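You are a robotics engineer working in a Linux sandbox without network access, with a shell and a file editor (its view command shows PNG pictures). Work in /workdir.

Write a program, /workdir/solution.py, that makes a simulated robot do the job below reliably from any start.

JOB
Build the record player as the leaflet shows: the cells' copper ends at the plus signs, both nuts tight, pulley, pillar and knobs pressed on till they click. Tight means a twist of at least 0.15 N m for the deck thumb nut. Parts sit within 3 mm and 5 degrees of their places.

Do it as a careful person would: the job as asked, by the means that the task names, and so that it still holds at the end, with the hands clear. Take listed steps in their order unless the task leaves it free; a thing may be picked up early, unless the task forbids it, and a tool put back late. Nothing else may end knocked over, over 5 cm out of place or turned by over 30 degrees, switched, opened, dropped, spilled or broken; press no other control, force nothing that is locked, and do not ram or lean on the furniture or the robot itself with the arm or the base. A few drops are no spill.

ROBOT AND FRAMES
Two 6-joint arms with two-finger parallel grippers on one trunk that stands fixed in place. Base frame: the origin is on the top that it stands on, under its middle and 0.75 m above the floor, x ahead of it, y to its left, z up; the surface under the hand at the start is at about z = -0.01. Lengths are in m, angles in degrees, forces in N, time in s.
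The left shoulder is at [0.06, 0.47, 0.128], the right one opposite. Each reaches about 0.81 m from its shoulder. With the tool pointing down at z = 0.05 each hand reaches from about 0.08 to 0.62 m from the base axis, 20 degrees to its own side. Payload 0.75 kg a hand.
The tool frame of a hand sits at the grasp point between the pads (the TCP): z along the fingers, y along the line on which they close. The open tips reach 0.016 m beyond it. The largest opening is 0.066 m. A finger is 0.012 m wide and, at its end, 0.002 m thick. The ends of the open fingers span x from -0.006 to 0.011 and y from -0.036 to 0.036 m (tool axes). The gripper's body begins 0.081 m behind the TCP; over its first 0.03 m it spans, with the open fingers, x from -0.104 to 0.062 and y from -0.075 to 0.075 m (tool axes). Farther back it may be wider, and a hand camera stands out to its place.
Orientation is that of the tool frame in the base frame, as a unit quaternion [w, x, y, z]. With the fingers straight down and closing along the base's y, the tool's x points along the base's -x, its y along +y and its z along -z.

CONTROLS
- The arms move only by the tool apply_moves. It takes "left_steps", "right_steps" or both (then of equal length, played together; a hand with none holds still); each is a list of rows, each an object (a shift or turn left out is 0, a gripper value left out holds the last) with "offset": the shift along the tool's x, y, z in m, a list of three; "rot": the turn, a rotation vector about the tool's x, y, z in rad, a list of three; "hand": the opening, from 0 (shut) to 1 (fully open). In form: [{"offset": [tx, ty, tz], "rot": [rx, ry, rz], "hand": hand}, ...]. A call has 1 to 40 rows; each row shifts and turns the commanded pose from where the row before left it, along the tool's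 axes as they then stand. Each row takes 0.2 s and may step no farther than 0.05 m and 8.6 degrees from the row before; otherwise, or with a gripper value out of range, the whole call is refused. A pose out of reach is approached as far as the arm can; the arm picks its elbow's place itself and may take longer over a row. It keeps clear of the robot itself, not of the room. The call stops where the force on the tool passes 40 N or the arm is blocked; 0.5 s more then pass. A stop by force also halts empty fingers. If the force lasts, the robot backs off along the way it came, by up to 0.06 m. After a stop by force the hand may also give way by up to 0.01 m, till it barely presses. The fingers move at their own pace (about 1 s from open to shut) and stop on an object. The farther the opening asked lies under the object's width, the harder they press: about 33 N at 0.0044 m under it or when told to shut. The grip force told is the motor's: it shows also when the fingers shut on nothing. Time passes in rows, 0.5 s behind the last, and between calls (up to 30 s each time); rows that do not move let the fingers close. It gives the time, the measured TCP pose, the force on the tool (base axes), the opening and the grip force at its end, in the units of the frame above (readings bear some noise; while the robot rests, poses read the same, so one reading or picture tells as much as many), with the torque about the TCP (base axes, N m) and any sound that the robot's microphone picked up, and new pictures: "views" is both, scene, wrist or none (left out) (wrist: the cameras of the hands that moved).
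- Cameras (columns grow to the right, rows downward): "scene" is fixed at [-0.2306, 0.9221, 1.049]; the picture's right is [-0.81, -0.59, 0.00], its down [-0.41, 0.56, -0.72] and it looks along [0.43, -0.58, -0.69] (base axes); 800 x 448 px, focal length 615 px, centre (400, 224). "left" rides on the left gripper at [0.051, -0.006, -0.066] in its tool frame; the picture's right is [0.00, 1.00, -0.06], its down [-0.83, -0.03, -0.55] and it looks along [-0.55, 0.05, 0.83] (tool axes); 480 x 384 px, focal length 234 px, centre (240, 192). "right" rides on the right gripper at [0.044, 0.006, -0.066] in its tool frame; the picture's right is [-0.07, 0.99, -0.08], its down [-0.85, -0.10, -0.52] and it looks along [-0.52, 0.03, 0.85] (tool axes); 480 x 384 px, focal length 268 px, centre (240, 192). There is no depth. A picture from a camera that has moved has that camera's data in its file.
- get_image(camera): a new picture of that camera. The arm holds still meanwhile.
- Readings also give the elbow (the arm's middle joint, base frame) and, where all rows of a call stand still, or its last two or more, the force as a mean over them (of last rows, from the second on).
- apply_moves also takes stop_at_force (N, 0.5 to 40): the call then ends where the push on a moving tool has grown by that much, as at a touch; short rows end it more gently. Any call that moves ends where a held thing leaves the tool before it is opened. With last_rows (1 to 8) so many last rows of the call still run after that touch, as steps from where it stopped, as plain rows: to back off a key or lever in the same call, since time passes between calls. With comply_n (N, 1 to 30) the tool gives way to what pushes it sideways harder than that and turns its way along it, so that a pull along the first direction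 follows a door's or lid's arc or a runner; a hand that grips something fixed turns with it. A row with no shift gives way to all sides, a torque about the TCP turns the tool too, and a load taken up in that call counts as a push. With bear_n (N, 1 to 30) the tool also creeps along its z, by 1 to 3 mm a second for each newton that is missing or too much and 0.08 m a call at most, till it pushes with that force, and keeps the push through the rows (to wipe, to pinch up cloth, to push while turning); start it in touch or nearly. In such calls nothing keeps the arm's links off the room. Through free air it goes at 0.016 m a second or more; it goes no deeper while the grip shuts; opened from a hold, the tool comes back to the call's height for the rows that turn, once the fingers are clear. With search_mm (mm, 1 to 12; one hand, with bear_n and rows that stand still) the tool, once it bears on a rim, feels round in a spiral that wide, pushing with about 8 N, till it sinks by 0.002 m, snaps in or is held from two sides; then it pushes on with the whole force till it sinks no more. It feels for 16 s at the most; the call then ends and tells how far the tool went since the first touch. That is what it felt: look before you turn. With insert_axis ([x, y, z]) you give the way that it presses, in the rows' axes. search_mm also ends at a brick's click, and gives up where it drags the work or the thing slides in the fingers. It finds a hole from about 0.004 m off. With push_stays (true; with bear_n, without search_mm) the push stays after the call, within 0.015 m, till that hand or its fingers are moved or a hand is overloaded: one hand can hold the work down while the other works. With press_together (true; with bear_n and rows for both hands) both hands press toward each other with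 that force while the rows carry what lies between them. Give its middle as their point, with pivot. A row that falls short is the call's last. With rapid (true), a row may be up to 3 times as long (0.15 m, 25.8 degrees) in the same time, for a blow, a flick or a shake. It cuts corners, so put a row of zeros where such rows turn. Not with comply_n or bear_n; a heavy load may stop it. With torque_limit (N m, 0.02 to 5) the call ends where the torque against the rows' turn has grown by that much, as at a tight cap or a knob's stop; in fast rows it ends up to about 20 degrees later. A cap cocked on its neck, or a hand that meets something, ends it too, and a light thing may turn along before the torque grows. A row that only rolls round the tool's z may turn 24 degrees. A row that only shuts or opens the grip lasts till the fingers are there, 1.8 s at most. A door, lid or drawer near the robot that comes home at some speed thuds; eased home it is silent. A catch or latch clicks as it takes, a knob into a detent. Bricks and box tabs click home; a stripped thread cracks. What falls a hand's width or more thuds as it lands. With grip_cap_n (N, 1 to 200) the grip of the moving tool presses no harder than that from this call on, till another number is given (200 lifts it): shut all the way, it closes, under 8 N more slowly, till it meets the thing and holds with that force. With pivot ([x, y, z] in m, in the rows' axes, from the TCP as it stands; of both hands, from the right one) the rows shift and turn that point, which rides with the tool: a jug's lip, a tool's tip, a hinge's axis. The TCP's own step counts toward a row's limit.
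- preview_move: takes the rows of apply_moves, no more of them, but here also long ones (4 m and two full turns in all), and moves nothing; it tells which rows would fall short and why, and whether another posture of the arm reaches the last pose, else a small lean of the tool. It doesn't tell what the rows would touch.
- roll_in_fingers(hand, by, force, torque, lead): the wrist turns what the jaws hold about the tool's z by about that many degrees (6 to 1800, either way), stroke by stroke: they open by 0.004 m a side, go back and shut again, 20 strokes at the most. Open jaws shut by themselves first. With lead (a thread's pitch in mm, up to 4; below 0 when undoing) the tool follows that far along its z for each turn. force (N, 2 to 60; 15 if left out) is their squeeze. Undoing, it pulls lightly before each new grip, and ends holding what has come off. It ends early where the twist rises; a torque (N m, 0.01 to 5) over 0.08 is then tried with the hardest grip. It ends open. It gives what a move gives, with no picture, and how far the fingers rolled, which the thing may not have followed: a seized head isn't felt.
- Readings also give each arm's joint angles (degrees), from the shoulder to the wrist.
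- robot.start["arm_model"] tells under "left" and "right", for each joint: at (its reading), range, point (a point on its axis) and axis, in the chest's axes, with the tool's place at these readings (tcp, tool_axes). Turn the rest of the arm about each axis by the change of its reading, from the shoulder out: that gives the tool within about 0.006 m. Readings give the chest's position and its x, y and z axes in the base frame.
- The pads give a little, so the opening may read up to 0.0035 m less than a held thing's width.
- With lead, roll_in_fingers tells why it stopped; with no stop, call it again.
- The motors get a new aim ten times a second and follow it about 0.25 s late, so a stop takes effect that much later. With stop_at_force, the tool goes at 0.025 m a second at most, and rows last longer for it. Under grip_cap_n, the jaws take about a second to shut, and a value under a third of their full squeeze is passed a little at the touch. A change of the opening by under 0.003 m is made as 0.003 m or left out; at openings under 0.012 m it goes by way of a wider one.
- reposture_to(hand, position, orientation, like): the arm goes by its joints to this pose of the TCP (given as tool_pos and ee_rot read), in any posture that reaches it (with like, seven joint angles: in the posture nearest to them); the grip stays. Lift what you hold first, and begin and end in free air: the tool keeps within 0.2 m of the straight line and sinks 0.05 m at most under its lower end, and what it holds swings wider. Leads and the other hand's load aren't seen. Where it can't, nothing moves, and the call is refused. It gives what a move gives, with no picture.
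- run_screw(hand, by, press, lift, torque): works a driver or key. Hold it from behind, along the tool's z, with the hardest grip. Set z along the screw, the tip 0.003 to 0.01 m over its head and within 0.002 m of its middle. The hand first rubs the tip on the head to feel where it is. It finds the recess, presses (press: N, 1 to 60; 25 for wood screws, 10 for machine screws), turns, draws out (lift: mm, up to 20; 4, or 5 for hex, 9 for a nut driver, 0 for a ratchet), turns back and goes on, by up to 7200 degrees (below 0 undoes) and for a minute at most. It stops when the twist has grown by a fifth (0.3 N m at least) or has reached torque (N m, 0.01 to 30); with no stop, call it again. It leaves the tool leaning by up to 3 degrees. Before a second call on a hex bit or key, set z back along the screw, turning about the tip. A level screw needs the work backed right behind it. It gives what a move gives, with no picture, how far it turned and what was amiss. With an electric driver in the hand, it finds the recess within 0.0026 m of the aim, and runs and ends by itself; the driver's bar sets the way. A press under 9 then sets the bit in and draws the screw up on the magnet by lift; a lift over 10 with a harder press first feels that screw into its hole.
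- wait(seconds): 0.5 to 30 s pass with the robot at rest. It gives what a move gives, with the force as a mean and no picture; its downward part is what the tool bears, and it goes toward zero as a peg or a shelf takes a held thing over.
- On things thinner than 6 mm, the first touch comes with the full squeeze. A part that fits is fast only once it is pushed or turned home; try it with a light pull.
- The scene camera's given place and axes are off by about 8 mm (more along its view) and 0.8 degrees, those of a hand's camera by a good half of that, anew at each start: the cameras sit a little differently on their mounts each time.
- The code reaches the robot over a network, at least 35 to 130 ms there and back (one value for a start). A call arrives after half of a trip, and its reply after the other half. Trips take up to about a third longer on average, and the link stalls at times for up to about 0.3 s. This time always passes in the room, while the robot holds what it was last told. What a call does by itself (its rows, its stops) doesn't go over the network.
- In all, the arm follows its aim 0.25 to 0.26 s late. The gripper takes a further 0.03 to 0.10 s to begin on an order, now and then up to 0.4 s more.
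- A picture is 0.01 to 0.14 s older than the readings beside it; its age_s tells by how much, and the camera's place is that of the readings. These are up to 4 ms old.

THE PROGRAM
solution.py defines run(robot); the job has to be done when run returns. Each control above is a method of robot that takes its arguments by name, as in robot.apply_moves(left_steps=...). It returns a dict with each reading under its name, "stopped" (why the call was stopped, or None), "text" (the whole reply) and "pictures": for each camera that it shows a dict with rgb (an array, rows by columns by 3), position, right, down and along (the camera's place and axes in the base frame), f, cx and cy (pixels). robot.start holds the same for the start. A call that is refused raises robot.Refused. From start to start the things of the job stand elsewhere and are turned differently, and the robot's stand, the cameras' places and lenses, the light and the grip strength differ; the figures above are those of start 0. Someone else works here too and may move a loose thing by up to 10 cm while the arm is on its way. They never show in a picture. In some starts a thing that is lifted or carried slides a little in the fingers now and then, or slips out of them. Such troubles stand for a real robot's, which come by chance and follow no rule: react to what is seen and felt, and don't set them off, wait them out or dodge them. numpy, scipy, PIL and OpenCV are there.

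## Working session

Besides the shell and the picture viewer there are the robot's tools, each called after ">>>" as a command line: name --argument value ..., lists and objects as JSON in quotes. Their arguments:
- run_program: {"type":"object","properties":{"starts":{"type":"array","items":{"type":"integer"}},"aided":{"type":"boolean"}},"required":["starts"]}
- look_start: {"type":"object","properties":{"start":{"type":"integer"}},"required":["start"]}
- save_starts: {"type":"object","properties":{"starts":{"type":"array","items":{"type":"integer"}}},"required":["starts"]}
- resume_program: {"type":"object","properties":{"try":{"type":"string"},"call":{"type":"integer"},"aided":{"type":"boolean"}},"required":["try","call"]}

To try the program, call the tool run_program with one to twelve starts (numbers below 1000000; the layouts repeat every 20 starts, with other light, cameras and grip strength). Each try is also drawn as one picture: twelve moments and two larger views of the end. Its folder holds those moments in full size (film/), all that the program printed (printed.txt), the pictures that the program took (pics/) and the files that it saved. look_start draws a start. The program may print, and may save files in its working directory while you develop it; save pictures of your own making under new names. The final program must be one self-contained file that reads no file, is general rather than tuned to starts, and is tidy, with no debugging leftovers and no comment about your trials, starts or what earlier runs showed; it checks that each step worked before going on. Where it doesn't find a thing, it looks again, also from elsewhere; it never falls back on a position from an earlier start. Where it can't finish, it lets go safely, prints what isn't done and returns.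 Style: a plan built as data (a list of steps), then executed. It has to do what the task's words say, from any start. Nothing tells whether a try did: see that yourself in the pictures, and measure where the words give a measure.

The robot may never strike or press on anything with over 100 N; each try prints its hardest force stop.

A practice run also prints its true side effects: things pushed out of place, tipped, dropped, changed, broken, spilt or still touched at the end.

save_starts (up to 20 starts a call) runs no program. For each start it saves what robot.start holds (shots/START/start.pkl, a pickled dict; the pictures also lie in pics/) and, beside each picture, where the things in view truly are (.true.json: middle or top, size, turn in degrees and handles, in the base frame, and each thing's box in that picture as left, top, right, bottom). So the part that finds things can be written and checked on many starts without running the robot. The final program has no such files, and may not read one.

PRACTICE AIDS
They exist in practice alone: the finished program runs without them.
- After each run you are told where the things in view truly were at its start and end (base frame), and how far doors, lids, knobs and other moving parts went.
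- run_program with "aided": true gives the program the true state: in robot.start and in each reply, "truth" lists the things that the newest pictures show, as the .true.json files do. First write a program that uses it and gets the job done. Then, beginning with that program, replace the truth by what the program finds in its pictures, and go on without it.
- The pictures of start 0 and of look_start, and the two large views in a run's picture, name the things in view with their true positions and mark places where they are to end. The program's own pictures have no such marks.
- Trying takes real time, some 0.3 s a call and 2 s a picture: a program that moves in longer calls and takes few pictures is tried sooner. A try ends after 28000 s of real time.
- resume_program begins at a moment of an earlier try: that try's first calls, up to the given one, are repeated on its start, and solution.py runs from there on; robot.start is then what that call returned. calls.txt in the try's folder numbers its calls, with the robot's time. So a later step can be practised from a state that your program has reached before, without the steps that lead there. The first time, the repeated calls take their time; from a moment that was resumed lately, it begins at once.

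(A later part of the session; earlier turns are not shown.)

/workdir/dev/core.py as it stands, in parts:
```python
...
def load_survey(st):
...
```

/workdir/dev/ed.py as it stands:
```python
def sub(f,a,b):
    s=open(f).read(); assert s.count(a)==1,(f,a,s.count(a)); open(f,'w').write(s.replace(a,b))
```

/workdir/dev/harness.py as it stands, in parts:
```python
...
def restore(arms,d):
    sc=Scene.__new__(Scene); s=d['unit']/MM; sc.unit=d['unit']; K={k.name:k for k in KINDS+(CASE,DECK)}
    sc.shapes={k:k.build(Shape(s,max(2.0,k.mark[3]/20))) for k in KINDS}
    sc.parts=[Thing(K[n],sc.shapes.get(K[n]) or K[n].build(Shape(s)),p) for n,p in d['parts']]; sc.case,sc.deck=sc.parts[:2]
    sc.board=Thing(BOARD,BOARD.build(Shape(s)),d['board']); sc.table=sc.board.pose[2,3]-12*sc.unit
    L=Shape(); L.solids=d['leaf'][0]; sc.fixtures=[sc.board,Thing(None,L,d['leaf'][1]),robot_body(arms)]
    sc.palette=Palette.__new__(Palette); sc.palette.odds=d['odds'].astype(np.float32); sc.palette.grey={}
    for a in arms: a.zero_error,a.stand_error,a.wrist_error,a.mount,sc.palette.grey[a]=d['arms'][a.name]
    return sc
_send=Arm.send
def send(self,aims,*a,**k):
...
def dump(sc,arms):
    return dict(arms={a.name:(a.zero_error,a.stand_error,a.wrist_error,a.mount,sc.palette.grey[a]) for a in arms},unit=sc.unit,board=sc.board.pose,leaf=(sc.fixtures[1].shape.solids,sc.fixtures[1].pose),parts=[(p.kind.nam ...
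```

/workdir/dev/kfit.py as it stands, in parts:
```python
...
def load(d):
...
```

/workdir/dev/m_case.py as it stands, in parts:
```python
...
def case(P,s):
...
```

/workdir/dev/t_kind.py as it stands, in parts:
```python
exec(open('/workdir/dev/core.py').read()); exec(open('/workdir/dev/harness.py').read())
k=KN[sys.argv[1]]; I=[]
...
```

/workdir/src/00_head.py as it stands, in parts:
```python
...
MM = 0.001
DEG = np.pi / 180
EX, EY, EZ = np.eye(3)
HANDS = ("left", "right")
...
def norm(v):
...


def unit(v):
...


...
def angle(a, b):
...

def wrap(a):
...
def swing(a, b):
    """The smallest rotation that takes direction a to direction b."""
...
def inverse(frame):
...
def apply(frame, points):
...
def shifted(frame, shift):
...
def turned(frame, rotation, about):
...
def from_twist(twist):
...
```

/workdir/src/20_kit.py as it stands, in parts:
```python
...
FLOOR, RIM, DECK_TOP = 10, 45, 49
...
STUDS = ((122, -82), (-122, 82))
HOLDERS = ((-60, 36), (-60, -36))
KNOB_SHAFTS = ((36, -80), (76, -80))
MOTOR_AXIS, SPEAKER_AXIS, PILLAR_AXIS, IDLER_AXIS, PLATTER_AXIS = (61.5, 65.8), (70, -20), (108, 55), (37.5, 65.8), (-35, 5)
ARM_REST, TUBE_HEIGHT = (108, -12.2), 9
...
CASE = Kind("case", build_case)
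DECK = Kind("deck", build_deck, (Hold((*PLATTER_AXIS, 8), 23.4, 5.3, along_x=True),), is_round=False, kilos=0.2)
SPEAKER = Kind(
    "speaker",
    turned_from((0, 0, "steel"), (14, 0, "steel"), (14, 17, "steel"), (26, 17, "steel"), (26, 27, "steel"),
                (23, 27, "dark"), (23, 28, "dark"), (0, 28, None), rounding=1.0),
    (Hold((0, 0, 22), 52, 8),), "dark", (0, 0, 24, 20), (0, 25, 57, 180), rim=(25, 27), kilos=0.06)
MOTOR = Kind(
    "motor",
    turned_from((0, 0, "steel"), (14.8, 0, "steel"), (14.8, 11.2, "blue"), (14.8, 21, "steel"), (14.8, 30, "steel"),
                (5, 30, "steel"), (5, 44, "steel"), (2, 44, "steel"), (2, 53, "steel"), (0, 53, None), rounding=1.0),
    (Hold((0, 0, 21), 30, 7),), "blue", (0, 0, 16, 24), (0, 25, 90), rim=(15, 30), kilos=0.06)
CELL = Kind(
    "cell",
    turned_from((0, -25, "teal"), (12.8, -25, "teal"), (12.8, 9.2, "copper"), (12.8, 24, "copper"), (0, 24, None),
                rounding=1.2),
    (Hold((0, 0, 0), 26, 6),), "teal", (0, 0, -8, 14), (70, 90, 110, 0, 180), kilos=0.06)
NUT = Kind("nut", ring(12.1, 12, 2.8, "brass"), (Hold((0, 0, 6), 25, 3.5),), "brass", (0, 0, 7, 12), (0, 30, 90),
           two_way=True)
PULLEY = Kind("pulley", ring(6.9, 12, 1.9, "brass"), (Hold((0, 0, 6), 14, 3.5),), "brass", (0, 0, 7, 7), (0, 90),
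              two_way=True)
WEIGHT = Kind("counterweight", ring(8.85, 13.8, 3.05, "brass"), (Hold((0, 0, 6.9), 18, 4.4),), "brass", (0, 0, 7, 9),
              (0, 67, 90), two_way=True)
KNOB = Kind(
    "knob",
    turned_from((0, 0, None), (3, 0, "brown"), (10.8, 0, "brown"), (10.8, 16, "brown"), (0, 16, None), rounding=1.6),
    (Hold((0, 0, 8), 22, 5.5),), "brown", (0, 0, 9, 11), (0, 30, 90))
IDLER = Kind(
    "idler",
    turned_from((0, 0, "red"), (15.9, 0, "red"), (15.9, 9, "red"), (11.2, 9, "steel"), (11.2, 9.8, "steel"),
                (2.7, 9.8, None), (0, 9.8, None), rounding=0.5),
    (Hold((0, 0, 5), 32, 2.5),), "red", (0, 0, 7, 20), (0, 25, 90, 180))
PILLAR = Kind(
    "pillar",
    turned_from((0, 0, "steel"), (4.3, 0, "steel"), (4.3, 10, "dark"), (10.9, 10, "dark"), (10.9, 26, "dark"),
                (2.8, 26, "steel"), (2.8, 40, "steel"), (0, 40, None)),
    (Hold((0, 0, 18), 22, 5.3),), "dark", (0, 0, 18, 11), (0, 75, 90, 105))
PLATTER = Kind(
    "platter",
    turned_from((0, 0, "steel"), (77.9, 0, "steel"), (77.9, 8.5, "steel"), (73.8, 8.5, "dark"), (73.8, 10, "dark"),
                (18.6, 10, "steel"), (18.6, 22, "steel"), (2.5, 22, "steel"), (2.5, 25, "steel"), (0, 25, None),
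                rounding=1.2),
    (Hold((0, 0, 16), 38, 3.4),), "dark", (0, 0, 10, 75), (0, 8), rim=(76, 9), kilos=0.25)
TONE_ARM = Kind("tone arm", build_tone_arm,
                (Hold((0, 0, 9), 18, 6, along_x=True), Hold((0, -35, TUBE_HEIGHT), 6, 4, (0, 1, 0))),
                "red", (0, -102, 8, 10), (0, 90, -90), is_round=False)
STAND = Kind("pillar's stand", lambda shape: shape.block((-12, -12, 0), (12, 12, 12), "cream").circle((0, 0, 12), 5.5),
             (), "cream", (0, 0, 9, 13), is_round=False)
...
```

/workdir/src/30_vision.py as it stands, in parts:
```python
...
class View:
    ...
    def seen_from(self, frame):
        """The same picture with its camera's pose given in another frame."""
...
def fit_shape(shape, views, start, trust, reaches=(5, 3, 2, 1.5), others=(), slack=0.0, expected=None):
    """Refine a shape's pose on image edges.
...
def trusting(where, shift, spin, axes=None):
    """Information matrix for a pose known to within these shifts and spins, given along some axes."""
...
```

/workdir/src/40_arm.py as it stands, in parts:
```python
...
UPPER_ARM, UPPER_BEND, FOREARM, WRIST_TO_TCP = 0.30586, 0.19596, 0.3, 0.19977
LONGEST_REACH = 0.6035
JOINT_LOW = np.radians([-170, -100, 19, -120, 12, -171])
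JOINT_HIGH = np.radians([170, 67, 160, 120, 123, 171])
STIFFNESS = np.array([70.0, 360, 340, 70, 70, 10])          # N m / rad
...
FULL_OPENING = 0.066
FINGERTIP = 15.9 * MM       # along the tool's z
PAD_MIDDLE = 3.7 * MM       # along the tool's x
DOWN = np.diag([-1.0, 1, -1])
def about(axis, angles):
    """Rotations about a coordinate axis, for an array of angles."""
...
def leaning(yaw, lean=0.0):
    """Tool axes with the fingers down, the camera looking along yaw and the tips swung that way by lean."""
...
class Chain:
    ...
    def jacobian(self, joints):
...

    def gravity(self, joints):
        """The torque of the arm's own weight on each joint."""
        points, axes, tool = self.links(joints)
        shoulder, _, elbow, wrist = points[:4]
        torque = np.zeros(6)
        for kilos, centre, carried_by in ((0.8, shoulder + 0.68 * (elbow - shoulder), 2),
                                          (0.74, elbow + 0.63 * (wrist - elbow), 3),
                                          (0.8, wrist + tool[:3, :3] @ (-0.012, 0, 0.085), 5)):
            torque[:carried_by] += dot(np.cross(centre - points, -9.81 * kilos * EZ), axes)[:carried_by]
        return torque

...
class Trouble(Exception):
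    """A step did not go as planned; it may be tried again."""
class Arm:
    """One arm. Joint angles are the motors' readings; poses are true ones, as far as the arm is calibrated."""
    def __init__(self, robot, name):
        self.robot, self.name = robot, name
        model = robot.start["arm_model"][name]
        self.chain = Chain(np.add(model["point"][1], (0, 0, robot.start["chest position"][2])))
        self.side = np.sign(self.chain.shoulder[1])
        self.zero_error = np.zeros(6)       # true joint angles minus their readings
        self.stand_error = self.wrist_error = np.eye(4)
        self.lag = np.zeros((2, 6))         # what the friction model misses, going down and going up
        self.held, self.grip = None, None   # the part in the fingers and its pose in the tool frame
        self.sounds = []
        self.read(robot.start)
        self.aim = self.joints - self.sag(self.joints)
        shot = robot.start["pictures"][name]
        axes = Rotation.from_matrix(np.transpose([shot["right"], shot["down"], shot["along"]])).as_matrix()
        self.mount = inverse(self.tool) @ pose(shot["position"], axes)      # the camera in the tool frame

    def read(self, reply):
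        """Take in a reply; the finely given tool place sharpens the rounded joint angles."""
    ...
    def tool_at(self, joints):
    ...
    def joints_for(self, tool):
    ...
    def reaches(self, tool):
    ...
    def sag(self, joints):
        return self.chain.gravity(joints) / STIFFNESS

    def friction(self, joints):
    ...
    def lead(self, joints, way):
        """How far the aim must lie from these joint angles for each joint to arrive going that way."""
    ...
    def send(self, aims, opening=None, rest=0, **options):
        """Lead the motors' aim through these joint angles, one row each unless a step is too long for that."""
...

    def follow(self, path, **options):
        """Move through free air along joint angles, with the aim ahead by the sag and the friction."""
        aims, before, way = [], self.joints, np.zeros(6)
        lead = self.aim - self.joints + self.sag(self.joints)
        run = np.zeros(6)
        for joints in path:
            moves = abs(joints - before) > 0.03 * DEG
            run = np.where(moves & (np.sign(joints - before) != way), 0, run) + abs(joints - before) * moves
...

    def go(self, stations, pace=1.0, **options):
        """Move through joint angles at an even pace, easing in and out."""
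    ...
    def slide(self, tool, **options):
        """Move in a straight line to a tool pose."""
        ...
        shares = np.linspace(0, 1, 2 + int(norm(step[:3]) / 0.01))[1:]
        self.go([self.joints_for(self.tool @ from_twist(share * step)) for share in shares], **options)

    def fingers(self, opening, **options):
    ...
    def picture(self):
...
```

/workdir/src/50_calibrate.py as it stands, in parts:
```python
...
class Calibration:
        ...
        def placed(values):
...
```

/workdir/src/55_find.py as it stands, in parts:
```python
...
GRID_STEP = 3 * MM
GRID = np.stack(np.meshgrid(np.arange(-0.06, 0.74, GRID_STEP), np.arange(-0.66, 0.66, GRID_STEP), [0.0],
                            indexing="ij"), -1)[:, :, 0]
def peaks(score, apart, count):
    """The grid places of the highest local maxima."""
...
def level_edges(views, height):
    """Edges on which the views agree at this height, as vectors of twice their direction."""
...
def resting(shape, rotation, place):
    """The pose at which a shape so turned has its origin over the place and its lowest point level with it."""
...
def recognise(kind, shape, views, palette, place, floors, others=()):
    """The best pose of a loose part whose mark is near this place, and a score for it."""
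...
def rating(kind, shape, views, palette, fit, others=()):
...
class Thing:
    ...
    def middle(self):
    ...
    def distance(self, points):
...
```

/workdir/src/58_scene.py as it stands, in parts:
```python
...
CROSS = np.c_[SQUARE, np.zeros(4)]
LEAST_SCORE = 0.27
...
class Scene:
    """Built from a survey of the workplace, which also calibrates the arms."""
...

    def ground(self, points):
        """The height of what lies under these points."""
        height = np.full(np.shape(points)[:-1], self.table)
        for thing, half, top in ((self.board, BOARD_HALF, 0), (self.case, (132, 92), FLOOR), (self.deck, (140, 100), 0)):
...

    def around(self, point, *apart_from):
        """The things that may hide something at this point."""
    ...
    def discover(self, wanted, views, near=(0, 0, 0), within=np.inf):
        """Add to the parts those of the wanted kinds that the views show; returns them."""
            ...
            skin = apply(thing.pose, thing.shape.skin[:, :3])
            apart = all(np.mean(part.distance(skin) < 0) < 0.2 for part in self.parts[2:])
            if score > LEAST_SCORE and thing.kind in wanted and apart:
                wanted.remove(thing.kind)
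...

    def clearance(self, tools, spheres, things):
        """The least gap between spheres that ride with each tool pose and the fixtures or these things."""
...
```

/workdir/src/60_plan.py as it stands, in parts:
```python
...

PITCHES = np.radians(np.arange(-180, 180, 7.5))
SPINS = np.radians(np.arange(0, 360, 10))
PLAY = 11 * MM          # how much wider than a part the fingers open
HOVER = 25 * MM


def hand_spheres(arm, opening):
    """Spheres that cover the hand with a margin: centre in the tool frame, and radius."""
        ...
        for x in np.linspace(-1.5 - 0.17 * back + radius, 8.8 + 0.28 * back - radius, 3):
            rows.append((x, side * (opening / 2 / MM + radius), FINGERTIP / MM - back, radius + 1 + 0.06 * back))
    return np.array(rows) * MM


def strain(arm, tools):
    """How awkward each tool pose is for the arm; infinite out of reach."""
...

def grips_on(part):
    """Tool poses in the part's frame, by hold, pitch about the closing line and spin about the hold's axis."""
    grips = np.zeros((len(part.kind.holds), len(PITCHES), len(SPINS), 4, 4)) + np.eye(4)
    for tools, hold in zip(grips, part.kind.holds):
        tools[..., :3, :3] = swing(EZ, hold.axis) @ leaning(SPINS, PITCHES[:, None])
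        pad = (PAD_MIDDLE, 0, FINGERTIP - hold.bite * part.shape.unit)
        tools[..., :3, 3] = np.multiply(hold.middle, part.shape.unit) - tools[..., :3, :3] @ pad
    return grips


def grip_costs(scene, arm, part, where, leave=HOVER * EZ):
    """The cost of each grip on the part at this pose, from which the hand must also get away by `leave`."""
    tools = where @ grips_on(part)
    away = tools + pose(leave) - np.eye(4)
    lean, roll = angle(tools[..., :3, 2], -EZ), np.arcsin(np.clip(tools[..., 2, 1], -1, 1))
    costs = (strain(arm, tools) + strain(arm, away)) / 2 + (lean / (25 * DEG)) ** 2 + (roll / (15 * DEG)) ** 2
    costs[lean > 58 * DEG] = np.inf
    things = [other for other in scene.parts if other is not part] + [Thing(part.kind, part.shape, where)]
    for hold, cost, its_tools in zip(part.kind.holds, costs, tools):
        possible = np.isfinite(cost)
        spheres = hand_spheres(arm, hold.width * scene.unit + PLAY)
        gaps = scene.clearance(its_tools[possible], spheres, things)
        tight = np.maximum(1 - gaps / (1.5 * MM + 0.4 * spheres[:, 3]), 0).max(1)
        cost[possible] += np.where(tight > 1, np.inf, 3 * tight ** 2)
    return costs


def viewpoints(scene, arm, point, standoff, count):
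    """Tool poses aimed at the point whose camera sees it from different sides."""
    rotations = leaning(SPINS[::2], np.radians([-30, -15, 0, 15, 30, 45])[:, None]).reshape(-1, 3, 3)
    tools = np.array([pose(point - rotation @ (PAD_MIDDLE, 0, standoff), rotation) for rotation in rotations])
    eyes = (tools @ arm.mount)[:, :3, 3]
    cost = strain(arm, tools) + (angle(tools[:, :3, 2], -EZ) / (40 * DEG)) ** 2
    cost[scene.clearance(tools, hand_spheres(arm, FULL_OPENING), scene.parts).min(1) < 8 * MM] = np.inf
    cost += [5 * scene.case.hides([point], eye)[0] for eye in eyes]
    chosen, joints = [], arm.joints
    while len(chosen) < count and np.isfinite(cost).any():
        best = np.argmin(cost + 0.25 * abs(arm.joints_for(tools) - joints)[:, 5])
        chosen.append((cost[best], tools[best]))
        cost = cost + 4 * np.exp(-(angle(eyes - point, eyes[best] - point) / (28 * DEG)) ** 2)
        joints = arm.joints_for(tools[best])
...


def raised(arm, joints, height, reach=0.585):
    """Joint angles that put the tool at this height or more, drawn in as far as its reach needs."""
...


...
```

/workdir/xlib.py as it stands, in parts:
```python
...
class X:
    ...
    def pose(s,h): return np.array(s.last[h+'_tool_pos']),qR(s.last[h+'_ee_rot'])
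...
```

View /workdir/tmp/a.png

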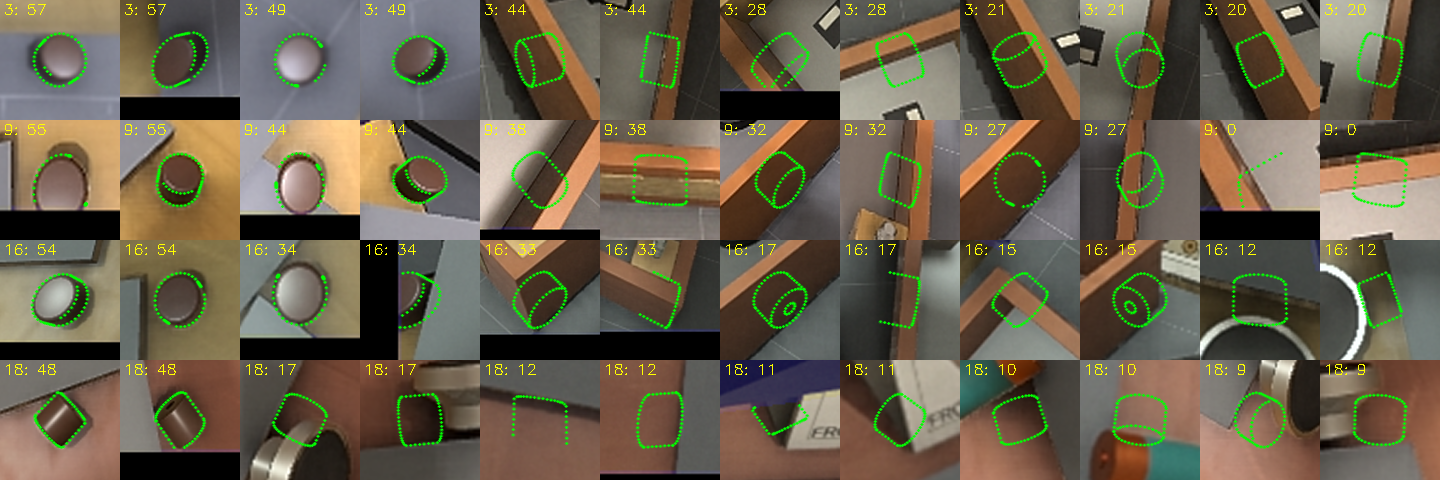

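```bash
cd /workdir && python3 - <<'E'
exec(open('/workdir/dev/ed.py').read())
f='src/20_kit.py'
sub(f,'"brown", (0, 0, 9, 11), (0, 30, 90))','"brown", (0, 0, 9, 11), (0, 30, 90, 180), rim=(10.5, 15))')
sub(f,'''(0, 30, 90),
           two_way=True)''','''(0, 30, 90),
           two_way=True, rim=(12, 11))''')
f='src/58_scene.py'
sub(f,'''            apart = all(np.mean(part.distance(skin) < 0) < 0.2 for part in self.parts[2:])
''','''            apart = all(np.mean(part.distance(skin) < -1.5 * MM) < 0.08 and part.distance(thing.middle[None])[0] > 0
                        for part in self.parts if {part.kind, thing.kind} != {PILLAR, STAND})
''')
sub(f,'''points)

    def ground(''','''points)
        self.clutter = abs(level_edges(views, self.ground(GRID)))

    def ground(''')
f='src/40_arm.py'
sub(f,'''    def gravity(self, joints):
        """The torque of the arm's own weight on each joint."""''','''    def gravity(self, joints, load=0.0):
        """The torque of the arm's own weight and of a load (kg) on each joint."""''')
sub(f,'''(-0.012, 0, 0.085), 5)):''','''(-0.012, 0, 0.085), 5), (load, tool[:3, 3], 5)):''')
sub(f,'''        return self.chain.gravity(joints) / STIFFNESS''','''        return self.chain.gravity(joints, self.held.kind.kilos if self.held else 0.0) / STIFFNESS''')
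s=open(f).read(); i=s.index('    def follow('); j=s.index('    def go(')
s=s[:i]+'''    def aims_along(self, path):
        """Aims that lie ahead of these joint angles by the sag and the friction; and each joint's last run."""
        aims, before, run = [], self.joints, np.zeros(6)
        slack = 0.7 * self.friction(before)
        idle = np.clip(self.aim - before + self.sag(before), -slack, slack)
        for joints in path:
            step = (joints - before) * (abs(joints - before) > 0.025 * DEG)
            run, before = np.where(step * run < 0, 0, run) + step, before + step
            aims.append(joints + self.lead(joints, np.sign(run)) + idle * (run == 0))
        return np.array(aims), run

    def follow(self, path, **options):
        """Move through free air along joint angles, and learn from where the arm comes to rest."""
        aims, run = self.aims_along(path)
        self.send(aims, **options)
        miss = np.clip(path[-1] - self.joints, -0.5 * DEG, 0.5 * DEG)
        self.lag[(run > 0).astype(int), range(6)] += 0.4 * miss * (abs(run) > 0.3 * DEG)
        self.lag = np.clip(self.lag, -0.6 * DEG, 0.6 * DEG)

    def creep(self, tool, force=np.zeros(3), **options):
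        """Make for a pose close by, which something may bar, and push with a force besides."""
        goal = np.clip(self.joints_for(tool), JOINT_LOW, JOINT_HIGH)
        aim = self.aims_along([goal])[0][0] + force @ self.chain.jacobian(goal + self.zero_error)[:3] / STIFFNESS
        self.send([self.aim + share * (aim - self.aim) for share in (0.7, 1.0)], **options)

'''+s[j:]
open(f,'w').write(s)

f='src/60_plan.py'
s=open(f).read(); i=s.index('def grips_on'); j=s.index('def viewpoints')
s=s[:i]+'''def grips_on(part):
    """Tool poses in the part's frame, by hold, pitch about the closing line and spin about the hold's axis."""
    grips = np.zeros((len(part.kind.holds), len(PITCHES), len(SPINS), 4, 4)) + np.eye(4)
    slant = abs(wrap(4 * PITCHES)) / 4
    for tools, hold in zip(grips, part.kind.holds):
        tools[..., :3, :3] = swing(EZ, hold.axis) @ leaning(SPINS, PITCHES[:, None])
        bites = (hold.bite * part.shape.unit - PAD_HALF * np.sin(slant)) / np.cos(slant)
        tools[..., :3, 3] = (np.multiply(hold.middle, part.shape.unit) - PAD_MIDDLE * tools[..., :3, 0]
                             - (FINGERTIP - bites)[:, None, None] * tools[..., :3, 2])
    return grips


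def tool_costs(scene, arm, tools, opening, things, leave, easy_lean=25 * DEG):
    """The cost of each tool pose among these things; the arm must also reach it shifted by `leave`."""
    lean, roll = angle(tools[..., :3, 2], -EZ), np.arcsin(np.clip(tools[..., 2, 1], -1, 1))
    costs = (strain(arm, tools) + strain(arm, tools + pose(leave) - np.eye(4))) / 2
    costs += np.where(lean < 58 * DEG, (lean / easy_lean) ** 2 + (roll / (15 * DEG)) ** 2, np.inf)
    possible, spheres = np.isfinite(costs), hand_spheres(arm, opening)
    gaps = scene.clearance(tools[possible], spheres, things)
    tight = np.maximum(1 - gaps / (0.6 * MM + 0.5 * spheres[:, 3]), 0).max(1)
    costs[possible] += np.where(tight > 1.5, np.inf, 3 * tight ** 3)
    return costs


def grip_costs(scene, arm, part, where, leave=0.012 * EZ, easy_lean=25 * DEG):
    """The cost of each grip on the part at this pose."""
    things = [other for other in scene.parts if other is not part] + [Thing(part.kind, part.shape, where)]
    return np.array([tool_costs(scene, arm, where @ grips, hold.width * scene.unit + PLAY, things, leave, easy_lean)
                     + hold.along_x * 30 * np.cos(SPINS) ** 2 + 3 * rank
                     for rank, (hold, grips) in enumerate(zip(part.kind.holds, grips_on(part)))])


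def free_places(scene, part, count=3):
    """Bare, level places between the arms where the part may be set down."""
    radius = norm(part.shape.edges[:, :3] - part.shape.middle).max()
    ground = scene.ground(GRID)
    points, size = GRID + ground[..., None] * EZ, 2 * int((0.8 * radius + 6 * MM) / GRID_STEP) + 1
    room = np.min([thing.distance(points + 0.03 * EZ) for thing in scene.fixtures + scene.parts if thing is not part], 0)
    uneven = ndimage.maximum_filter(ground, size) - ndimage.minimum_filter(ground, size)
    cost = (norm(GRID - (0.26, 0, 0)) / 0.15 + 4 * ndimage.maximum_filter(scene.clutter, size) + uneven / (2 * MM)
            + ndimage.maximum_filter(np.maximum(0.029 - room, 0), size + 4) / (4 * MM))
    inside_case = abs(ground - scene.case.pose[2, 3] - FLOOR * scene.unit) < 1e-6
    return [points[cell] for cell in peaks(np.exp(-cost) * ~inside_case, 0.06, count)]


def resting_poses(scene, part):
    """Poses in which the part may wait for a new grip."""
    poses = []
    for place, tilt in itertools.product(free_places(scene, part), [t for t in part.kind.tilts if t in (0, 90)]):
        for yaw in SPINS[:1] if part.kind.is_round and not tilt else SPINS[::4]:
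            rotation = about(2, yaw) @ about(1, tilt * DEG)
            poses.append(resting(part.shape, rotation, place - rotation @ part.shape.middle * (1, 1, 0)))
    return poses


def route(scene, arms, part, seat_costs, must_rest):
    """The next leg of the part's cheapest way to its seat: arm, grip, and the pose to rest at (None for the seat).

    `seat_costs` holds the cost of each grip at the seat, for each arm.
    """
    def any_spin(costs):
        return costs.min(-1, keepdims=True) if part.kind.is_round else costs

    here = np.array([grip_costs(scene, arm, part, part.pose) for arm in arms])
    options = [(here + any_spin(seat_costs) + 20 * must_rest, None)]
    if options[0][0].min() > REGRIP_COST + 1:
        poses = resting_poses(scene, part)
        there = any_spin(np.array([[grip_costs(scene, arm, part, where) for arm in arms] for where in poses]))
        flat = there.reshape(len(poses), -1)
        onward = (flat + any_spin(seat_costs).ravel()).min(1) + REGRIP_COST
        onward = np.minimum(onward, [((flat + costs).min(1) + onward).min() + REGRIP_COST for costs in flat])
        options += [(here + costs + rest, where) for costs, rest, where in zip(there, onward, poses)]
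    costs, where = min(options, key=lambda option: option[0].min())
    if not np.isfinite(costs.min()):
        raise Trouble(f"there is no way to take the {part.kind.name} to its seat")
    index = np.unravel_index(costs.argmin(), costs.shape)
    return arms[index[0]], part.kind.holds[index[1]], grips_on(part)[index[1:]], where


'''+s[j:]
s=s.replace('PITCHES = np.radians(np.arange(-180, 180, 7.5))','PITCHES = np.radians(np.add.outer((-180, -90, 0, 90), (-37, -29, -21, -14, -8, -4, 0, 4, 8, 14, 21, 29, 37, 45))).ravel()')
s=s.replace('HOVER = 25 * MM\n','HOVER = 25 * MM\nREGRIP_COST = 4.0\n').replace('PLAY = 11 * MM ','PLAY = 10 * MM ')
s=s.replace('radius + 1 + 0.06 * back','radius + 0.6 + 0.06 * back')
open(f,'w').write(s)
sub('src/40_arm.py','PAD_MIDDLE = 3.7 * MM       # along the tool\'s x','PAD_MIDDLE, PAD_HALF = 3.7 * MM, 5.1 * MM       # along the tool\'s x')
E
cat > src/70_handle.py <<'E'
# ---------------------------------------------------------------------------
# Looking for parts, taking them up and setting them down
# ---------------------------------------------------------------------------

# Hand poses about an arm's own shoulder: bearing toward the middle, radius, height, roll and lean.
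PARKED = (-5, 0.23, 0.24, 0, 0)
SURVEY = ((40, 0.36, 0.22, 0, 10), (62, 0.47, 0.19, -50, 10), (68, 0.44, 0.19, 10, -10), (80, 0.35, 0.21, 25, -10),
          (85, 0.26, 0.19, -80, -5), (72, 0.22, 0.21, -5, -15), (52, 0.31, 0.19, 110, -5), (35, 0.21, 0.21, 0, -12),
          (22, 0.30, 0.19, -110, -5), (5, 0.23, 0.20, 30, -5), (0, 0.36, 0.21, -15, -5), (5, 0.48, 0.19, 75, -5),
          (12, 0.48, 0.19, -10, -5), (26, 0.40, 0.20, 0, -10), (42, 0.44, 0.20, -110, -10),
          (55, 0.42, 0.20, 115, -10), (50, 0.52, 0.16, 5, 5), (52, 0.36, 0.16, -25, 25))


def posture(arm, bearing, radius, height, roll, lean):
    yaw = -arm.side * bearing * DEG
    place = np.r_[arm.chain.shoulder[:2] + radius * np.array([np.cos(yaw), np.sin(yaw)]), height]
    return arm.chain.joints(pose(place, leaning(yaw - arm.side * roll * DEG, lean * DEG)))


class Handler:
    """Both arms and the scene; one arm works at a time."""

    def __init__(self, robot):
        self.arms = [Arm(robot, name) for name in HANDS]
        self.scene = None

    def survey(self):
        """Pictures of the whole workplace, from well above it."""
        views = []
        for arm in self.arms:
            self.park(arm)
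        for arm in self.arms:
            for station in SURVEY:
                arm.go([posture(arm, *station)], opening=FULL_OPENING, rest=1)
                views.append(arm.picture())
            self.park(arm)
        return views

    def park(self, arm):
        goal = posture(arm, *PARKED)
        if abs(goal - arm.joints).max() > 3 * DEG:
            arm.go(way_to(self.scene, arm, goal) if self.scene else [goal])

    def travel(self, arm, tool, **options):
        for other in self.arms:
            if other is not arm:
                self.park(other)
        arm.go(way_to(self.scene, arm, nearest_reach(arm, tool)), rest=1, **options)

    def look_at(self, point, standoff, count):
        """Pictures of a point from several sides, by the arm that is better placed."""
        options = [(viewpoints(self.scene, arm, point, standoff, count), arm) for arm in self.arms if not arm.held]
        chosen, arm = min(options, key=lambda option: sum(cost - 50 for cost, _ in option[0])
                          + 4 * norm(option[1].tool[:3, 3] - point))
        views = []
        for _, tool in chosen:
            self.travel(arm, tool, opening=FULL_OPENING)
            views.append(arm.picture())
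        if not views:
            raise Trouble("no hand camera gets near enough")
        return views

    def inspect(self, part):
        """Measure how a loose part lies; if it is not there any more, look for it."""
        scene, kind = self.scene, part.kind
        size = norm(np.ptp(part.shape.edges[:, :3], axis=0))
        for _ in range(3):
            views = self.look_at(part.middle, 0.055 + 0.4 * size, 2)
            mark = apply(part.pose, np.multiply(kind.mark[:3], scene.unit))
            score, where = recognise(kind, part.shape, views, scene.palette, mark, scene.ground(mark + CROSS * 8 * MM),
                                     scene.around(part.middle, part))
            if score > LEAST_SCORE:
                part.pose = where
                return
            self.seek(part)
        raise Trouble(f"the {kind.name} cannot be made out")

    def seek(self, part):
        """Find a part again: first round its last place, then everywhere."""
        scene, last = self.scene, part.middle
        last[2] = scene.ground(last)
        views = self.look_at(last, 0.17, 4)
        if not scene.find_again(part, views, last, 0.16) and not scene.find_again(part, views + self.survey()):
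            raise Trouble(f"the {part.kind.name} is lost")

    def pick(self, arm, part, hold, grip):
        scene, width = self.scene, hold.width * self.scene.unit
        self.travel(arm, shifted(part.pose @ grip, HOVER * EZ), opening=width + PLAY)
        view, others = arm.picture(), scene.around(part.middle, part)
        trust = trusting(part.pose, (2 * MM, 2 * MM, 0.3 * MM), np.radians([0.3, 0.3, 2]))
        fit = fit_shape(part.shape, [view], part.pose, trust, (7, 5, 3, 2), others)
        if rating(part.kind, part.shape, [view], scene.palette, fit, others) < 0.5 * LEAST_SCORE:
            raise Trouble(f"the {part.kind.name} has been moved")
        part.pose = fit.pose
        for height in (0.012, 0.004, 0.0):
            arm.slide(shifted(part.pose @ grip, height * EZ), pace=0.4)
        arm.fingers(0.0)
        if not -4.5 * MM < arm.opening - width < 2 * MM:
            arm.fingers(width + PLAY)
            raise Trouble(f"the fingers missed the {part.kind.name}")
        arm.held, arm.hold, arm.grip = part, hold, inverse(arm.tool) @ part.pose
        arm.grip[1, 3] -= apply(arm.grip, np.multiply(hold.middle, scene.unit))[1]

    def check_grip(self, arm, view):
        """Measure how the part sits in the fingers, where it may have slid down."""
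        part, down = arm.held, -view.tool[2, :3]
        if arm.opening < arm.hold.width * self.scene.unit - 4.5 * MM:
            raise Trouble(f"the {part.kind.name} has slipped out")
        trust = trusting(arm.grip, np.multiply((1, 0.2, 2), MM), np.radians([0.5, 1, 0.5]))
        fits = [fit_shape(part.shape, [view.seen_from(view.tool)], shifted(arm.grip, slid * MM * down), trust,
                          (5, 4, 3, 2)) for slid in (0, 2, 4, 6, 8)]
        arm.grip = max(fits, key=lambda fit: fit.support - 8 * norm(fit.pose[:3, 3] - arm.grip[:3, 3])).pose

    def best_turn(self, arm, poses, leave, easy_lean=25 * DEG):
        """Of these poses for the held part, and all their turns if it is round, the one that suits the arm best."""
        part = arm.held
        poses = np.array([where @ pose(rotation=spin) for where in poses
                          for spin in about(2, SPINS if part.kind.is_round else SPINS[:1])])
        costs = tool_costs(self.scene, arm, poses @ inverse(arm.grip), arm.opening + PLAY,
                           [other for other in self.scene.parts if other is not part], leave, easy_lean)
        if not np.isfinite(costs.min()):
            raise Trouble(f"the hand cannot bring the {part.kind.name} there")
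        return poses[costs.argmin()]

    def let_go(self, arm, leave=0.02 * EZ):
        """Take the strain off the part, open the fingers and draw back."""
        arm.held.pose = arm.tool @ arm.grip
        arm.held = None
        arm.creep(arm.tool)
        arm.fingers(arm.hold.width * self.scene.unit + PLAY)
        arm.slide(shifted(arm.tool, leave), pace=0.4)

    def lower(self, arm, way, distance, force=0.0):
        """Creep on that way, giving way to the sides, till something bars it; returns how far it went."""
        start = arm.tool
        gone = 0.0
        while gone < distance:
            before, turn_kept = gone, pose(arm.tool[:3, 3], start[:3, :3])
            arm.creep(shifted(turn_kept, 2 * MM * way), force * way)
            gone = (arm.tool[:3, 3] - start[:3, 3]) @ way
            if gone - before < 0.5 * MM:
                break
        return gone

    def put_down(self, arm, where):
        where = self.best_turn(arm, [where], 0.012 * EZ)
        self.travel(arm, shifted(where @ inverse(arm.grip), HOVER * EZ))
        self.check_grip(arm, arm.picture())
        arm.slide(shifted(where @ inverse(arm.grip), 4 * MM * EZ), pace=0.4)
        self.lower(arm, -EZ, 0.009)
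        self.let_go(arm)
E
python3 - <<'E'
exec(open('/workdir/dev/ed.py').read())
f='/workdir/src/60_plan.py'
s=open(f).read(); i=s.index('def raised')
s=s[:i]+'''def nearest_reach(arm, tool, reach=LONGEST_REACH):
    """Joint angles for the tool pose, drawn in toward the shoulder as far as the reach needs."""
    wrist = apply(tool, -WRIST_TO_TCP * EZ) - arm.chain.shoulder
    excess = norm(wrist[:2]) - np.sqrt(reach ** 2 - wrist[2] ** 2)
    if excess > 0 and (reach < LONGEST_REACH or not arm.reaches(tool)):
        tool = shifted(tool, -excess * unit(wrist * (1, 1, 0)))
    return np.clip(arm.joints_for(tool), JOINT_LOW, JOINT_HIGH)


def climb(arm, joints, height, reach):
    """Stations from these joint angles straight up to a height, and there drawn in to a reach."""
    tool = arm.tool_at(joints)
    rise = max(height - tool[2, 3], 0)
    stations = [nearest_reach(arm, shifted(tool, step * EZ)) for step in np.linspace(0, rise, 2 + int(rise / 0.015))]
    return stations + [nearest_reach(arm, shifted(tool, rise * EZ), reach)]


def way_to(scene, arm, goal):
    """Stations that take the hand and its load up, across and down to these joint angles."""
    spheres = hand_spheres(arm, FULL_OPENING)
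    if arm.held:
        points = apply(arm.grip, arm.held.shape.edges[::4, :3])
        spheres = np.vstack([spheres, np.c_[points, np.zeros(len(points))]])
    things = [part for part in scene.parts if part is not arm.held]
    lowest, options = min(arm.tool[2, 3], arm.tool_at(goal)[2, 3]), []
    for rise, reach in itertools.product((0, 0.025, 0.05, 0.075, 0.1, 0.13, 0.17), (LONGEST_REACH, 0.52, 0.44)):
        up, down = climb(arm, arm.joints, lowest + rise, reach), climb(arm, goal, lowest + rise, reach)[::-1]
        across = up[-2:] + down[:2]
        tools = arm.tool_at(np.vstack([np.linspace(a, b, n) for a, b, n in zip(across, across[1:], (6, 40, 6))]))
        gap = scene.clearance(tools, spheres, things).min()
        options.append((gap - 0.02 * rise, up + down))
        if gap > 18 * MM:
            break
    gap, stations = max(options, key=lambda option: option[0])
    if gap < -4 * MM:
        raise Trouble(f"the {arm.name} hand has no free way")
    return stations
'''
open(f,'w').write(s)
f='/workdir/src/58_scene.py'
sub(f,'''    def clearance(''','''    def find_again(self, part, views, near=(0, 0, 0), within=np.inf):
        """Give a part that has moved its new pose; tells whether the views show it."""
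        known = self.parts
        self.parts = [other for other in known if other is not part]
        found = self.discover([part.kind], views, near, within)
        self.parts = known
        if found:
            part.pose = found[0].pose
        return bool(found)

    def clearance(''')
f='/workdir/src/40_arm.py'
sub(f,'''        self.held, self.grip = None, None   # the part in the fingers and its pose in the tool frame
''','''        self.held = self.hold = self.grip = None    # the part in the fingers, by what, and its pose in the tool frame
''')
sub(f,'''        self.go([self.joints_for(self.tool @ from_twist(share * step)) for share in shares], **options)''','''        stations = [self.joints_for(self.tool @ from_twist(share * step)) for share in shares]
        self.go(np.clip(stations, JOINT_LOW, JOINT_HIGH), **options)''')
E
cat > src/80_steps.py <<'E'
# ---------------------------------------------------------------------------
# Fitting the parts, and the plan
# ---------------------------------------------------------------------------

@dataclass(frozen=True)
class Step:
    what: str
    kind: Kind
    base: Kind                  # what it goes on
    seat: tuple                 # where its origin ends, in the base's frame (mm)
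    depth: float                # how far it goes from its first touch to its seat (mm)
    finish: object              # what makes it stay
    axis: tuple = (0, 0, 1)     # the part's z in the base's frame
    out: tuple = (0, 0, 1)      # the side from which it comes
    easy_lean: float = 25       # how far the hand may well lean there (degrees)


class Builder(Handler):

    def __init__(self, robot):
        super().__init__(robot)
        self.built = []

    def find_kit(self, kinds):
        views = self.survey()
        self.scene = Scene(self.arms, views)
        self.scene.discover(kinds + [STAND], views)
        self.built = [self.scene.case]

    def base(self, step):
        return next(part for part in self.built if part.kind is step.base)

    def seats(self, step, part):
        """The poses at which the part may end, and the way out of its seat."""
        base = self.base(step).pose
        seat = base @ pose(np.multiply(step.seat, self.scene.unit), swing(EZ, step.axis))
        over = seat @ turned(np.eye(4), about(0, np.pi), part.shape.middle * EZ)
        return [seat, over] if step.kind.two_way else [seat], base[:3, :3] @ step.out

    def fetch(self, step):
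        """Take up a part for this step with a grip that suits its seat; returns the arm that holds it."""
        scene = self.scene
        loose = [part for part in scene.parts if part.kind is step.kind and part not in self.built]
        if not loose:
            loose = scene.discover([step.kind], self.survey())
        if not loose:
            raise Trouble(f"no {step.kind.name} was found")
        seats, out = self.seats(step, loose[0])
        part = min(loose, key=lambda part: norm(part.middle - seats[0][:3, 3]))
        costs = np.min([[grip_costs(scene, arm, part, seat, (step.depth + 3) * MM * out, step.easy_lean * DEG)
                         for arm in self.arms] for seat in seats], 0)
        for _ in range(5):
            self.inspect(part)
            askew = abs(wrap(4 * angle(part.pose[:3, 2], EZ))) / 4 > 7 * DEG
            arm, hold, grip, rest = route(scene, self.arms, part, costs, askew and step.kind is not CELL)
            self.pick(arm, part, hold, grip)
            if rest is None:
                return arm
            self.put_down(arm, rest)
        raise Trouble(f"the {step.kind.name} would not lie as needed")

    def sight_base(self, arm, step, view):
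        """Correct the poses of all that is built, as this hand sees them from close by."""
        scene = self.scene
        held = [Thing(None, arm.held.shape, view.tool @ arm.grip)] if arm.held else []
        plate, base = scene.deck if scene.deck in self.built else scene.case, self.base(step)
        for thing, moved, height, tilt in ((plate, self.built, 1.5, 0.02), (base, [base], 0.2, 0.2)):
            trust = trusting(thing.pose, np.multiply((1.5, 1.5, height), MM), np.radians([tilt, tilt, 0.3]))
            others = held + [other for other in self.built if other is not thing]
            fit = fit_shape(thing.shape, [view], thing.pose, trust, (7, 5, 3, 2), others)
            change = fit.pose @ inverse(thing.pose) if fit.support > 0.25 else np.eye(4)
            for part in moved:
                part.pose = change @ part.pose
            if base is plate:
                break

    def insert(self, arm, step):
        """Bring the held part to its seat and feel it in; returns the tool's pose with the part home."""
        seats, out = self.seats(step, arm.held)
        depth = step.depth * self.scene.unit
        seat = inverse(self.base(step).pose) @ self.best_turn(arm, seats, (depth + 3 * MM) * out, step.easy_lean * DEG)

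        def home():
            return self.base(step).pose @ seat @ inverse(arm.grip)

        self.travel(arm, shifted(home(), (depth + 5 * MM) * out + 0.03 * EZ))
        for gap in (7 * MM, 3 * MM):
            view = arm.picture()
            self.check_grip(arm, view)
            self.sight_base(arm, step, view)
            arm.slide(shifted(home(), (depth + gap) * out), pace=0.4, rest=1)
        self.feel_in(arm, shifted(home(), depth * out), -out, min(depth - 2 * MM, 3 * MM))
        return home()

    def align(self, arm, tool, way):
        for _ in range(4):
            miss = tool[:3, 3] - arm.tool[:3, 3]
            if norm(miss - miss @ way * way) < 0.25 * MM and abs(miss @ way) < 1.2 * MM:
                break
            arm.creep(tool)

    def feel_in(self, arm, mouth, way, enough):
        """Try the likeliest places round the mouth till the part sinks in."""
        across = swing(EZ, way)[:, :2]
        spots = np.array(list(itertools.product(np.arange(-16, 17) * 0.25 * MM, repeat=2)))
        chance = np.exp(-0.5 * (norm(spots) / (1.2 * MM)) ** 2)
        for _ in range(24):
            spot = spots[chance.argmax()]
            self.align(arm, shifted(mouth, across @ spot - 2 * MM * way), way)
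            self.lower(arm, way, enough + (mouth[:3, 3] - arm.tool[:3, 3]) @ way)
            if (arm.tool[:3, 3] - mouth[:3, 3]) @ way < enough:
                self.lower(arm, way, enough + (mouth[:3, 3] - arm.tool[:3, 3]) @ way, 3.0)
            offset = arm.tool[:3, 3] - mouth[:3, 3]
            if offset @ way >= enough:
                return
            for tried, sure in ((offset @ across, 0.95), (spot, 0.4)):
                chance *= 1 - sure * np.exp(-0.5 * (norm(spots - tried) / (0.7 * MM)) ** 2)
            arm.creep(shifted(arm.tool, -3 * MM * way))
        raise Trouble(f"the {arm.held.kind.name} did not find its seat")

    def set_in(self, arm, step, home):
        way = -self.seats(step, arm.held)[1]
        self.lower(arm, way, (home[:3, 3] - arm.tool[:3, 3]) @ way + 4 * MM)
        self.lower(arm, way, (home[:3, 3] - arm.tool[:3, 3]) @ way + 4 * MM, 5.0)
        self.let_go(arm)

    def press_on(self, arm, step, home):
        way = -self.seats(step, arm.held)[1]
        for force in (0, 5, 10, 15, 20, 25):
            self.lower(arm, way, (home[:3, 3] - arm.tool[:3, 3]) @ way + 4 * MM, force)
        self.let_go(arm)

    def screw_on(self, arm, step, home):
        self.set_in(arm, step, home)

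    def carry_out(self, step):
        arm = self.fetch(step)
        part = arm.held
        step.finish(self, arm, step, self.insert(arm, step))
        part.pose = self.seats(step, part)[0][0]
        self.built.append(part)


PLAN = [
    Step("speaker into its ring", SPEAKER, CASE, (*SPEAKER_AXIS, FLOOR), 6, Builder.set_in),
    Step("motor into its ring", MOTOR, CASE, (*MOTOR_AXIS, FLOOR), 8, Builder.set_in),
    Step("first cell, copper end at the plus sign", CELL, CASE, (*HOLDERS[0], 23), 10, Builder.set_in, (1, 0, 0)),
    Step("second cell, copper end at the plus sign", CELL, CASE, (*HOLDERS[1], 23), 10, Builder.set_in, (1, 0, 0)),
    Step("deck over the studs", DECK, CASE, (0, 0, DECK_TOP), 18, Builder.set_in),
    Step("first nut tight", NUT, DECK, (*STUDS[0], 0), 14, Builder.screw_on, easy_lean=4),
    Step("second nut tight", NUT, DECK, (*STUDS[1], 0), 14, Builder.screw_on, easy_lean=4),
    Step("pillar pressed in", PILLAR, DECK, (*PILLAR_AXIS, -10), 10, Builder.press_on),
    Step("pulley pressed on", PULLEY, MOTOR, (0, 0, 44), 9, Builder.press_on),
    Step("first knob pressed on", KNOB, DECK, (*KNOB_SHAFTS[0], 3), 9, Builder.press_on),
    Step("second knob pressed on", KNOB, DECK, (*KNOB_SHAFTS[1], 3), 9, Builder.press_on),
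    Step("idler on its pin", IDLER, DECK, (*IDLER_AXIS, 5), 9.5, Builder.set_in),
    Step("platter on its boss", PLATTER, DECK, (*PLATTER_AXIS, 4), 11.5, Builder.set_in),
    Step("tone arm on the pillar and in its rest", TONE_ARM, DECK, (*PILLAR_AXIS, 16), 14, Builder.set_in),
    Step("counterweight on the tone arm", WEIGHT, TONE_ARM, (0, 16, TUBE_HEIGHT), 18.4, Builder.set_in, (0, 1, 0),
         (0, 1, 0)),
]
E
cat > dev/t_route.py <<'E'
exec(open('/workdir/dev/core.py').read()); exec(open('/workdir/dev/harness.py').read())
for st in map(int,sys.argv[1:]):
    rb,arms,views=load_survey(st); b=Builder(rb); b.arms=A=list(arms.values()); d=pickle.load(open(f'/workdir/tmp/scene{st}.pkl','rb')); sc=b.scene=restore(A,d); b.built=[sc.case]; o=[]; t0=time.time()
    if 'clutter' not in d:
        for v in views: v.place()
        sc.clutter=d['clutter']=abs(level_edges(views,sc.ground(GRID))).astype(np.float32); pickle.dump(d,open(f'/workdir/tmp/scene{st}.pkl','wb'))
    for step in PLAN:
        loose=[p for p in sc.parts if p.kind is step.kind and p not in b.built]
        if not loose: continue
        seats,out=b.seats(step,loose[0]); part=min(loose,key=lambda p:norm(p.middle-seats[0][:3,3]))
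        costs=np.min([[grip_costs(sc,a,part,s,(step.depth+3)*MM*out,step.easy_lean*DEG) for a in A] for s in seats],0); s=''
        try:
            for k in range(4):
                askew=abs(wrap(4*angle(part.pose[:3,2],EZ)))/4>7*DEG
                arm,hold,grip,rest=route(sc,A,part,costs,askew and step.kind is not CELL)
                arm.held,arm.grip,arm.opening=part,inverse(grip),hold.width*sc.unit-.0015
                w=b.best_turn(arm,seats if rest is None else [rest],(step.depth+3)*MM*out,(step.easy_lean if rest is None else 25)*DEG)
                s+='%s%d>%d'%(arm.name[0],angle((part.pose@grip)[:3,2],-EZ)/DEG+.5,angle((w@grip)[:3,2],-EZ)/DEG+.5); arm.held=None
                if rest is None: break
                part.pose=rest
        except Trouble as e: s+='!!'
        arm.held=None; part.pose=seats[0]; b.built.append(part)
        if s[1:]!='0>0': o.append(step.kind.name[:3]+':'+s)
    print(st,'%ds'%(time.time()-t0),*o)
E
python3 - <<'E'
exec(open('/workdir/dev/ed.py').read())
sub('/workdir/dev/harness.py',"    return sc\n","    sc.clutter=d.get('clutter')\n    return sc\n")
sub('/workdir/dev/harness.py',"unit=sc.unit,board","clutter=sc.clutter.astype(np.float32),unit=sc.unit,board")
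E
time bash dev/both.sh dev/t_route.py
```

```text
0 29s spe:r14>14 mot:l21>21 cel:l4>4 nut:r0>0l0>0 pil:r45>45 pul:l21>21 kno:r14>14 kno:r4>4 idl:l29>29 pla:r0>0l14>14 ton:l0>0l42>51 cou:l29>35
1 22s nut:r0>0l0>0 kno:r8>8 kno:r21>21 pla:r8>8 ton:r10>10 cou:l0>0r0>0
2 13s spe:r4>4 mot:r8>8 cel:l8>8 cel:l12>4 dec:l14>14 nut:r0>0l0>0 pil:!! pul:r14>14 kno:r4>4 idl:r14>14 pla:r21>21 ton:r4>4 cou:r8>13
3 19s mot:r14>14 nut:r4>4l0>0 pil:r8>8 pul:r14>14 kno:r4>4 kno:r4>4 idl:r21>21 pla:r21>21 ton:r8>8 cou:l0>0r45>45
4 9s spe:r8>8 mot:r8>8 cel:l8>8 dec:l8>8 nut:r0>0l4>4 pil:r4>4 pul:r14>14 idl:r14>14 pla:r21>21 ton:r21>21 cou:r8>8
6 9s spe:r8>8 mot:r8>8 cel:l8>8 dec:l14>14 nut:r3>37l0>0 pil:r4>4 pul:r8>8 kno:r4>4 idl:r14>14 pla:r14>14 ton:r4>4 cou:r14>14
9 11s spe:r8>8 cel:l4>4 cel:l10>0 dec:l4>4 nut:r0>0l0>0 kno:r21>21 idl:r4>4 pla:r14>14 ton:r4>4
12 15s spe:r4>4 mot:r8>8 cel:l4>4 dec:l8>8 nut:r0>0l0>0 pil:r4>4 pul:r8>8 kno:r4>4 kno:r37>53 idl:r14>14 pla:r13>14 cou:r8>8
13 9s mot:r8>8 cel:l4>4 cel:r8>8 dec:l8>8 nut:r8>8l0>0 pul:r8>8 kno:r4>4 idl:r14>14 pla:r14>14 ton:r8>8 cou:r8>8
14 12s nut:r0>0l0>0 kno:r8>8 idl:r4>4 pla:r14>14 cou:r8>8
16 19s spe:r4>4 cel:l4>4 dec:l4>4 nut:r0>0l4>4 pil:r33>45r0>0 pul:r4>4 kno:!! idl:r8>8 pla:r21>21 ton:r4>4 cou:r4>4
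18 24s spe:r28>29l4>4 mot:r8>8 cel:r11>8 cel:l0>0r21>21 dec:l45>45 nut:r0>0l0>0 pil:r21>21 pul:r14>14 kno:!! idl:r8>8 pla:r8>8 ton:l8>8 cou:!!
real	1m44.038s
user	3m15.353s
sys	0m0.534s
```

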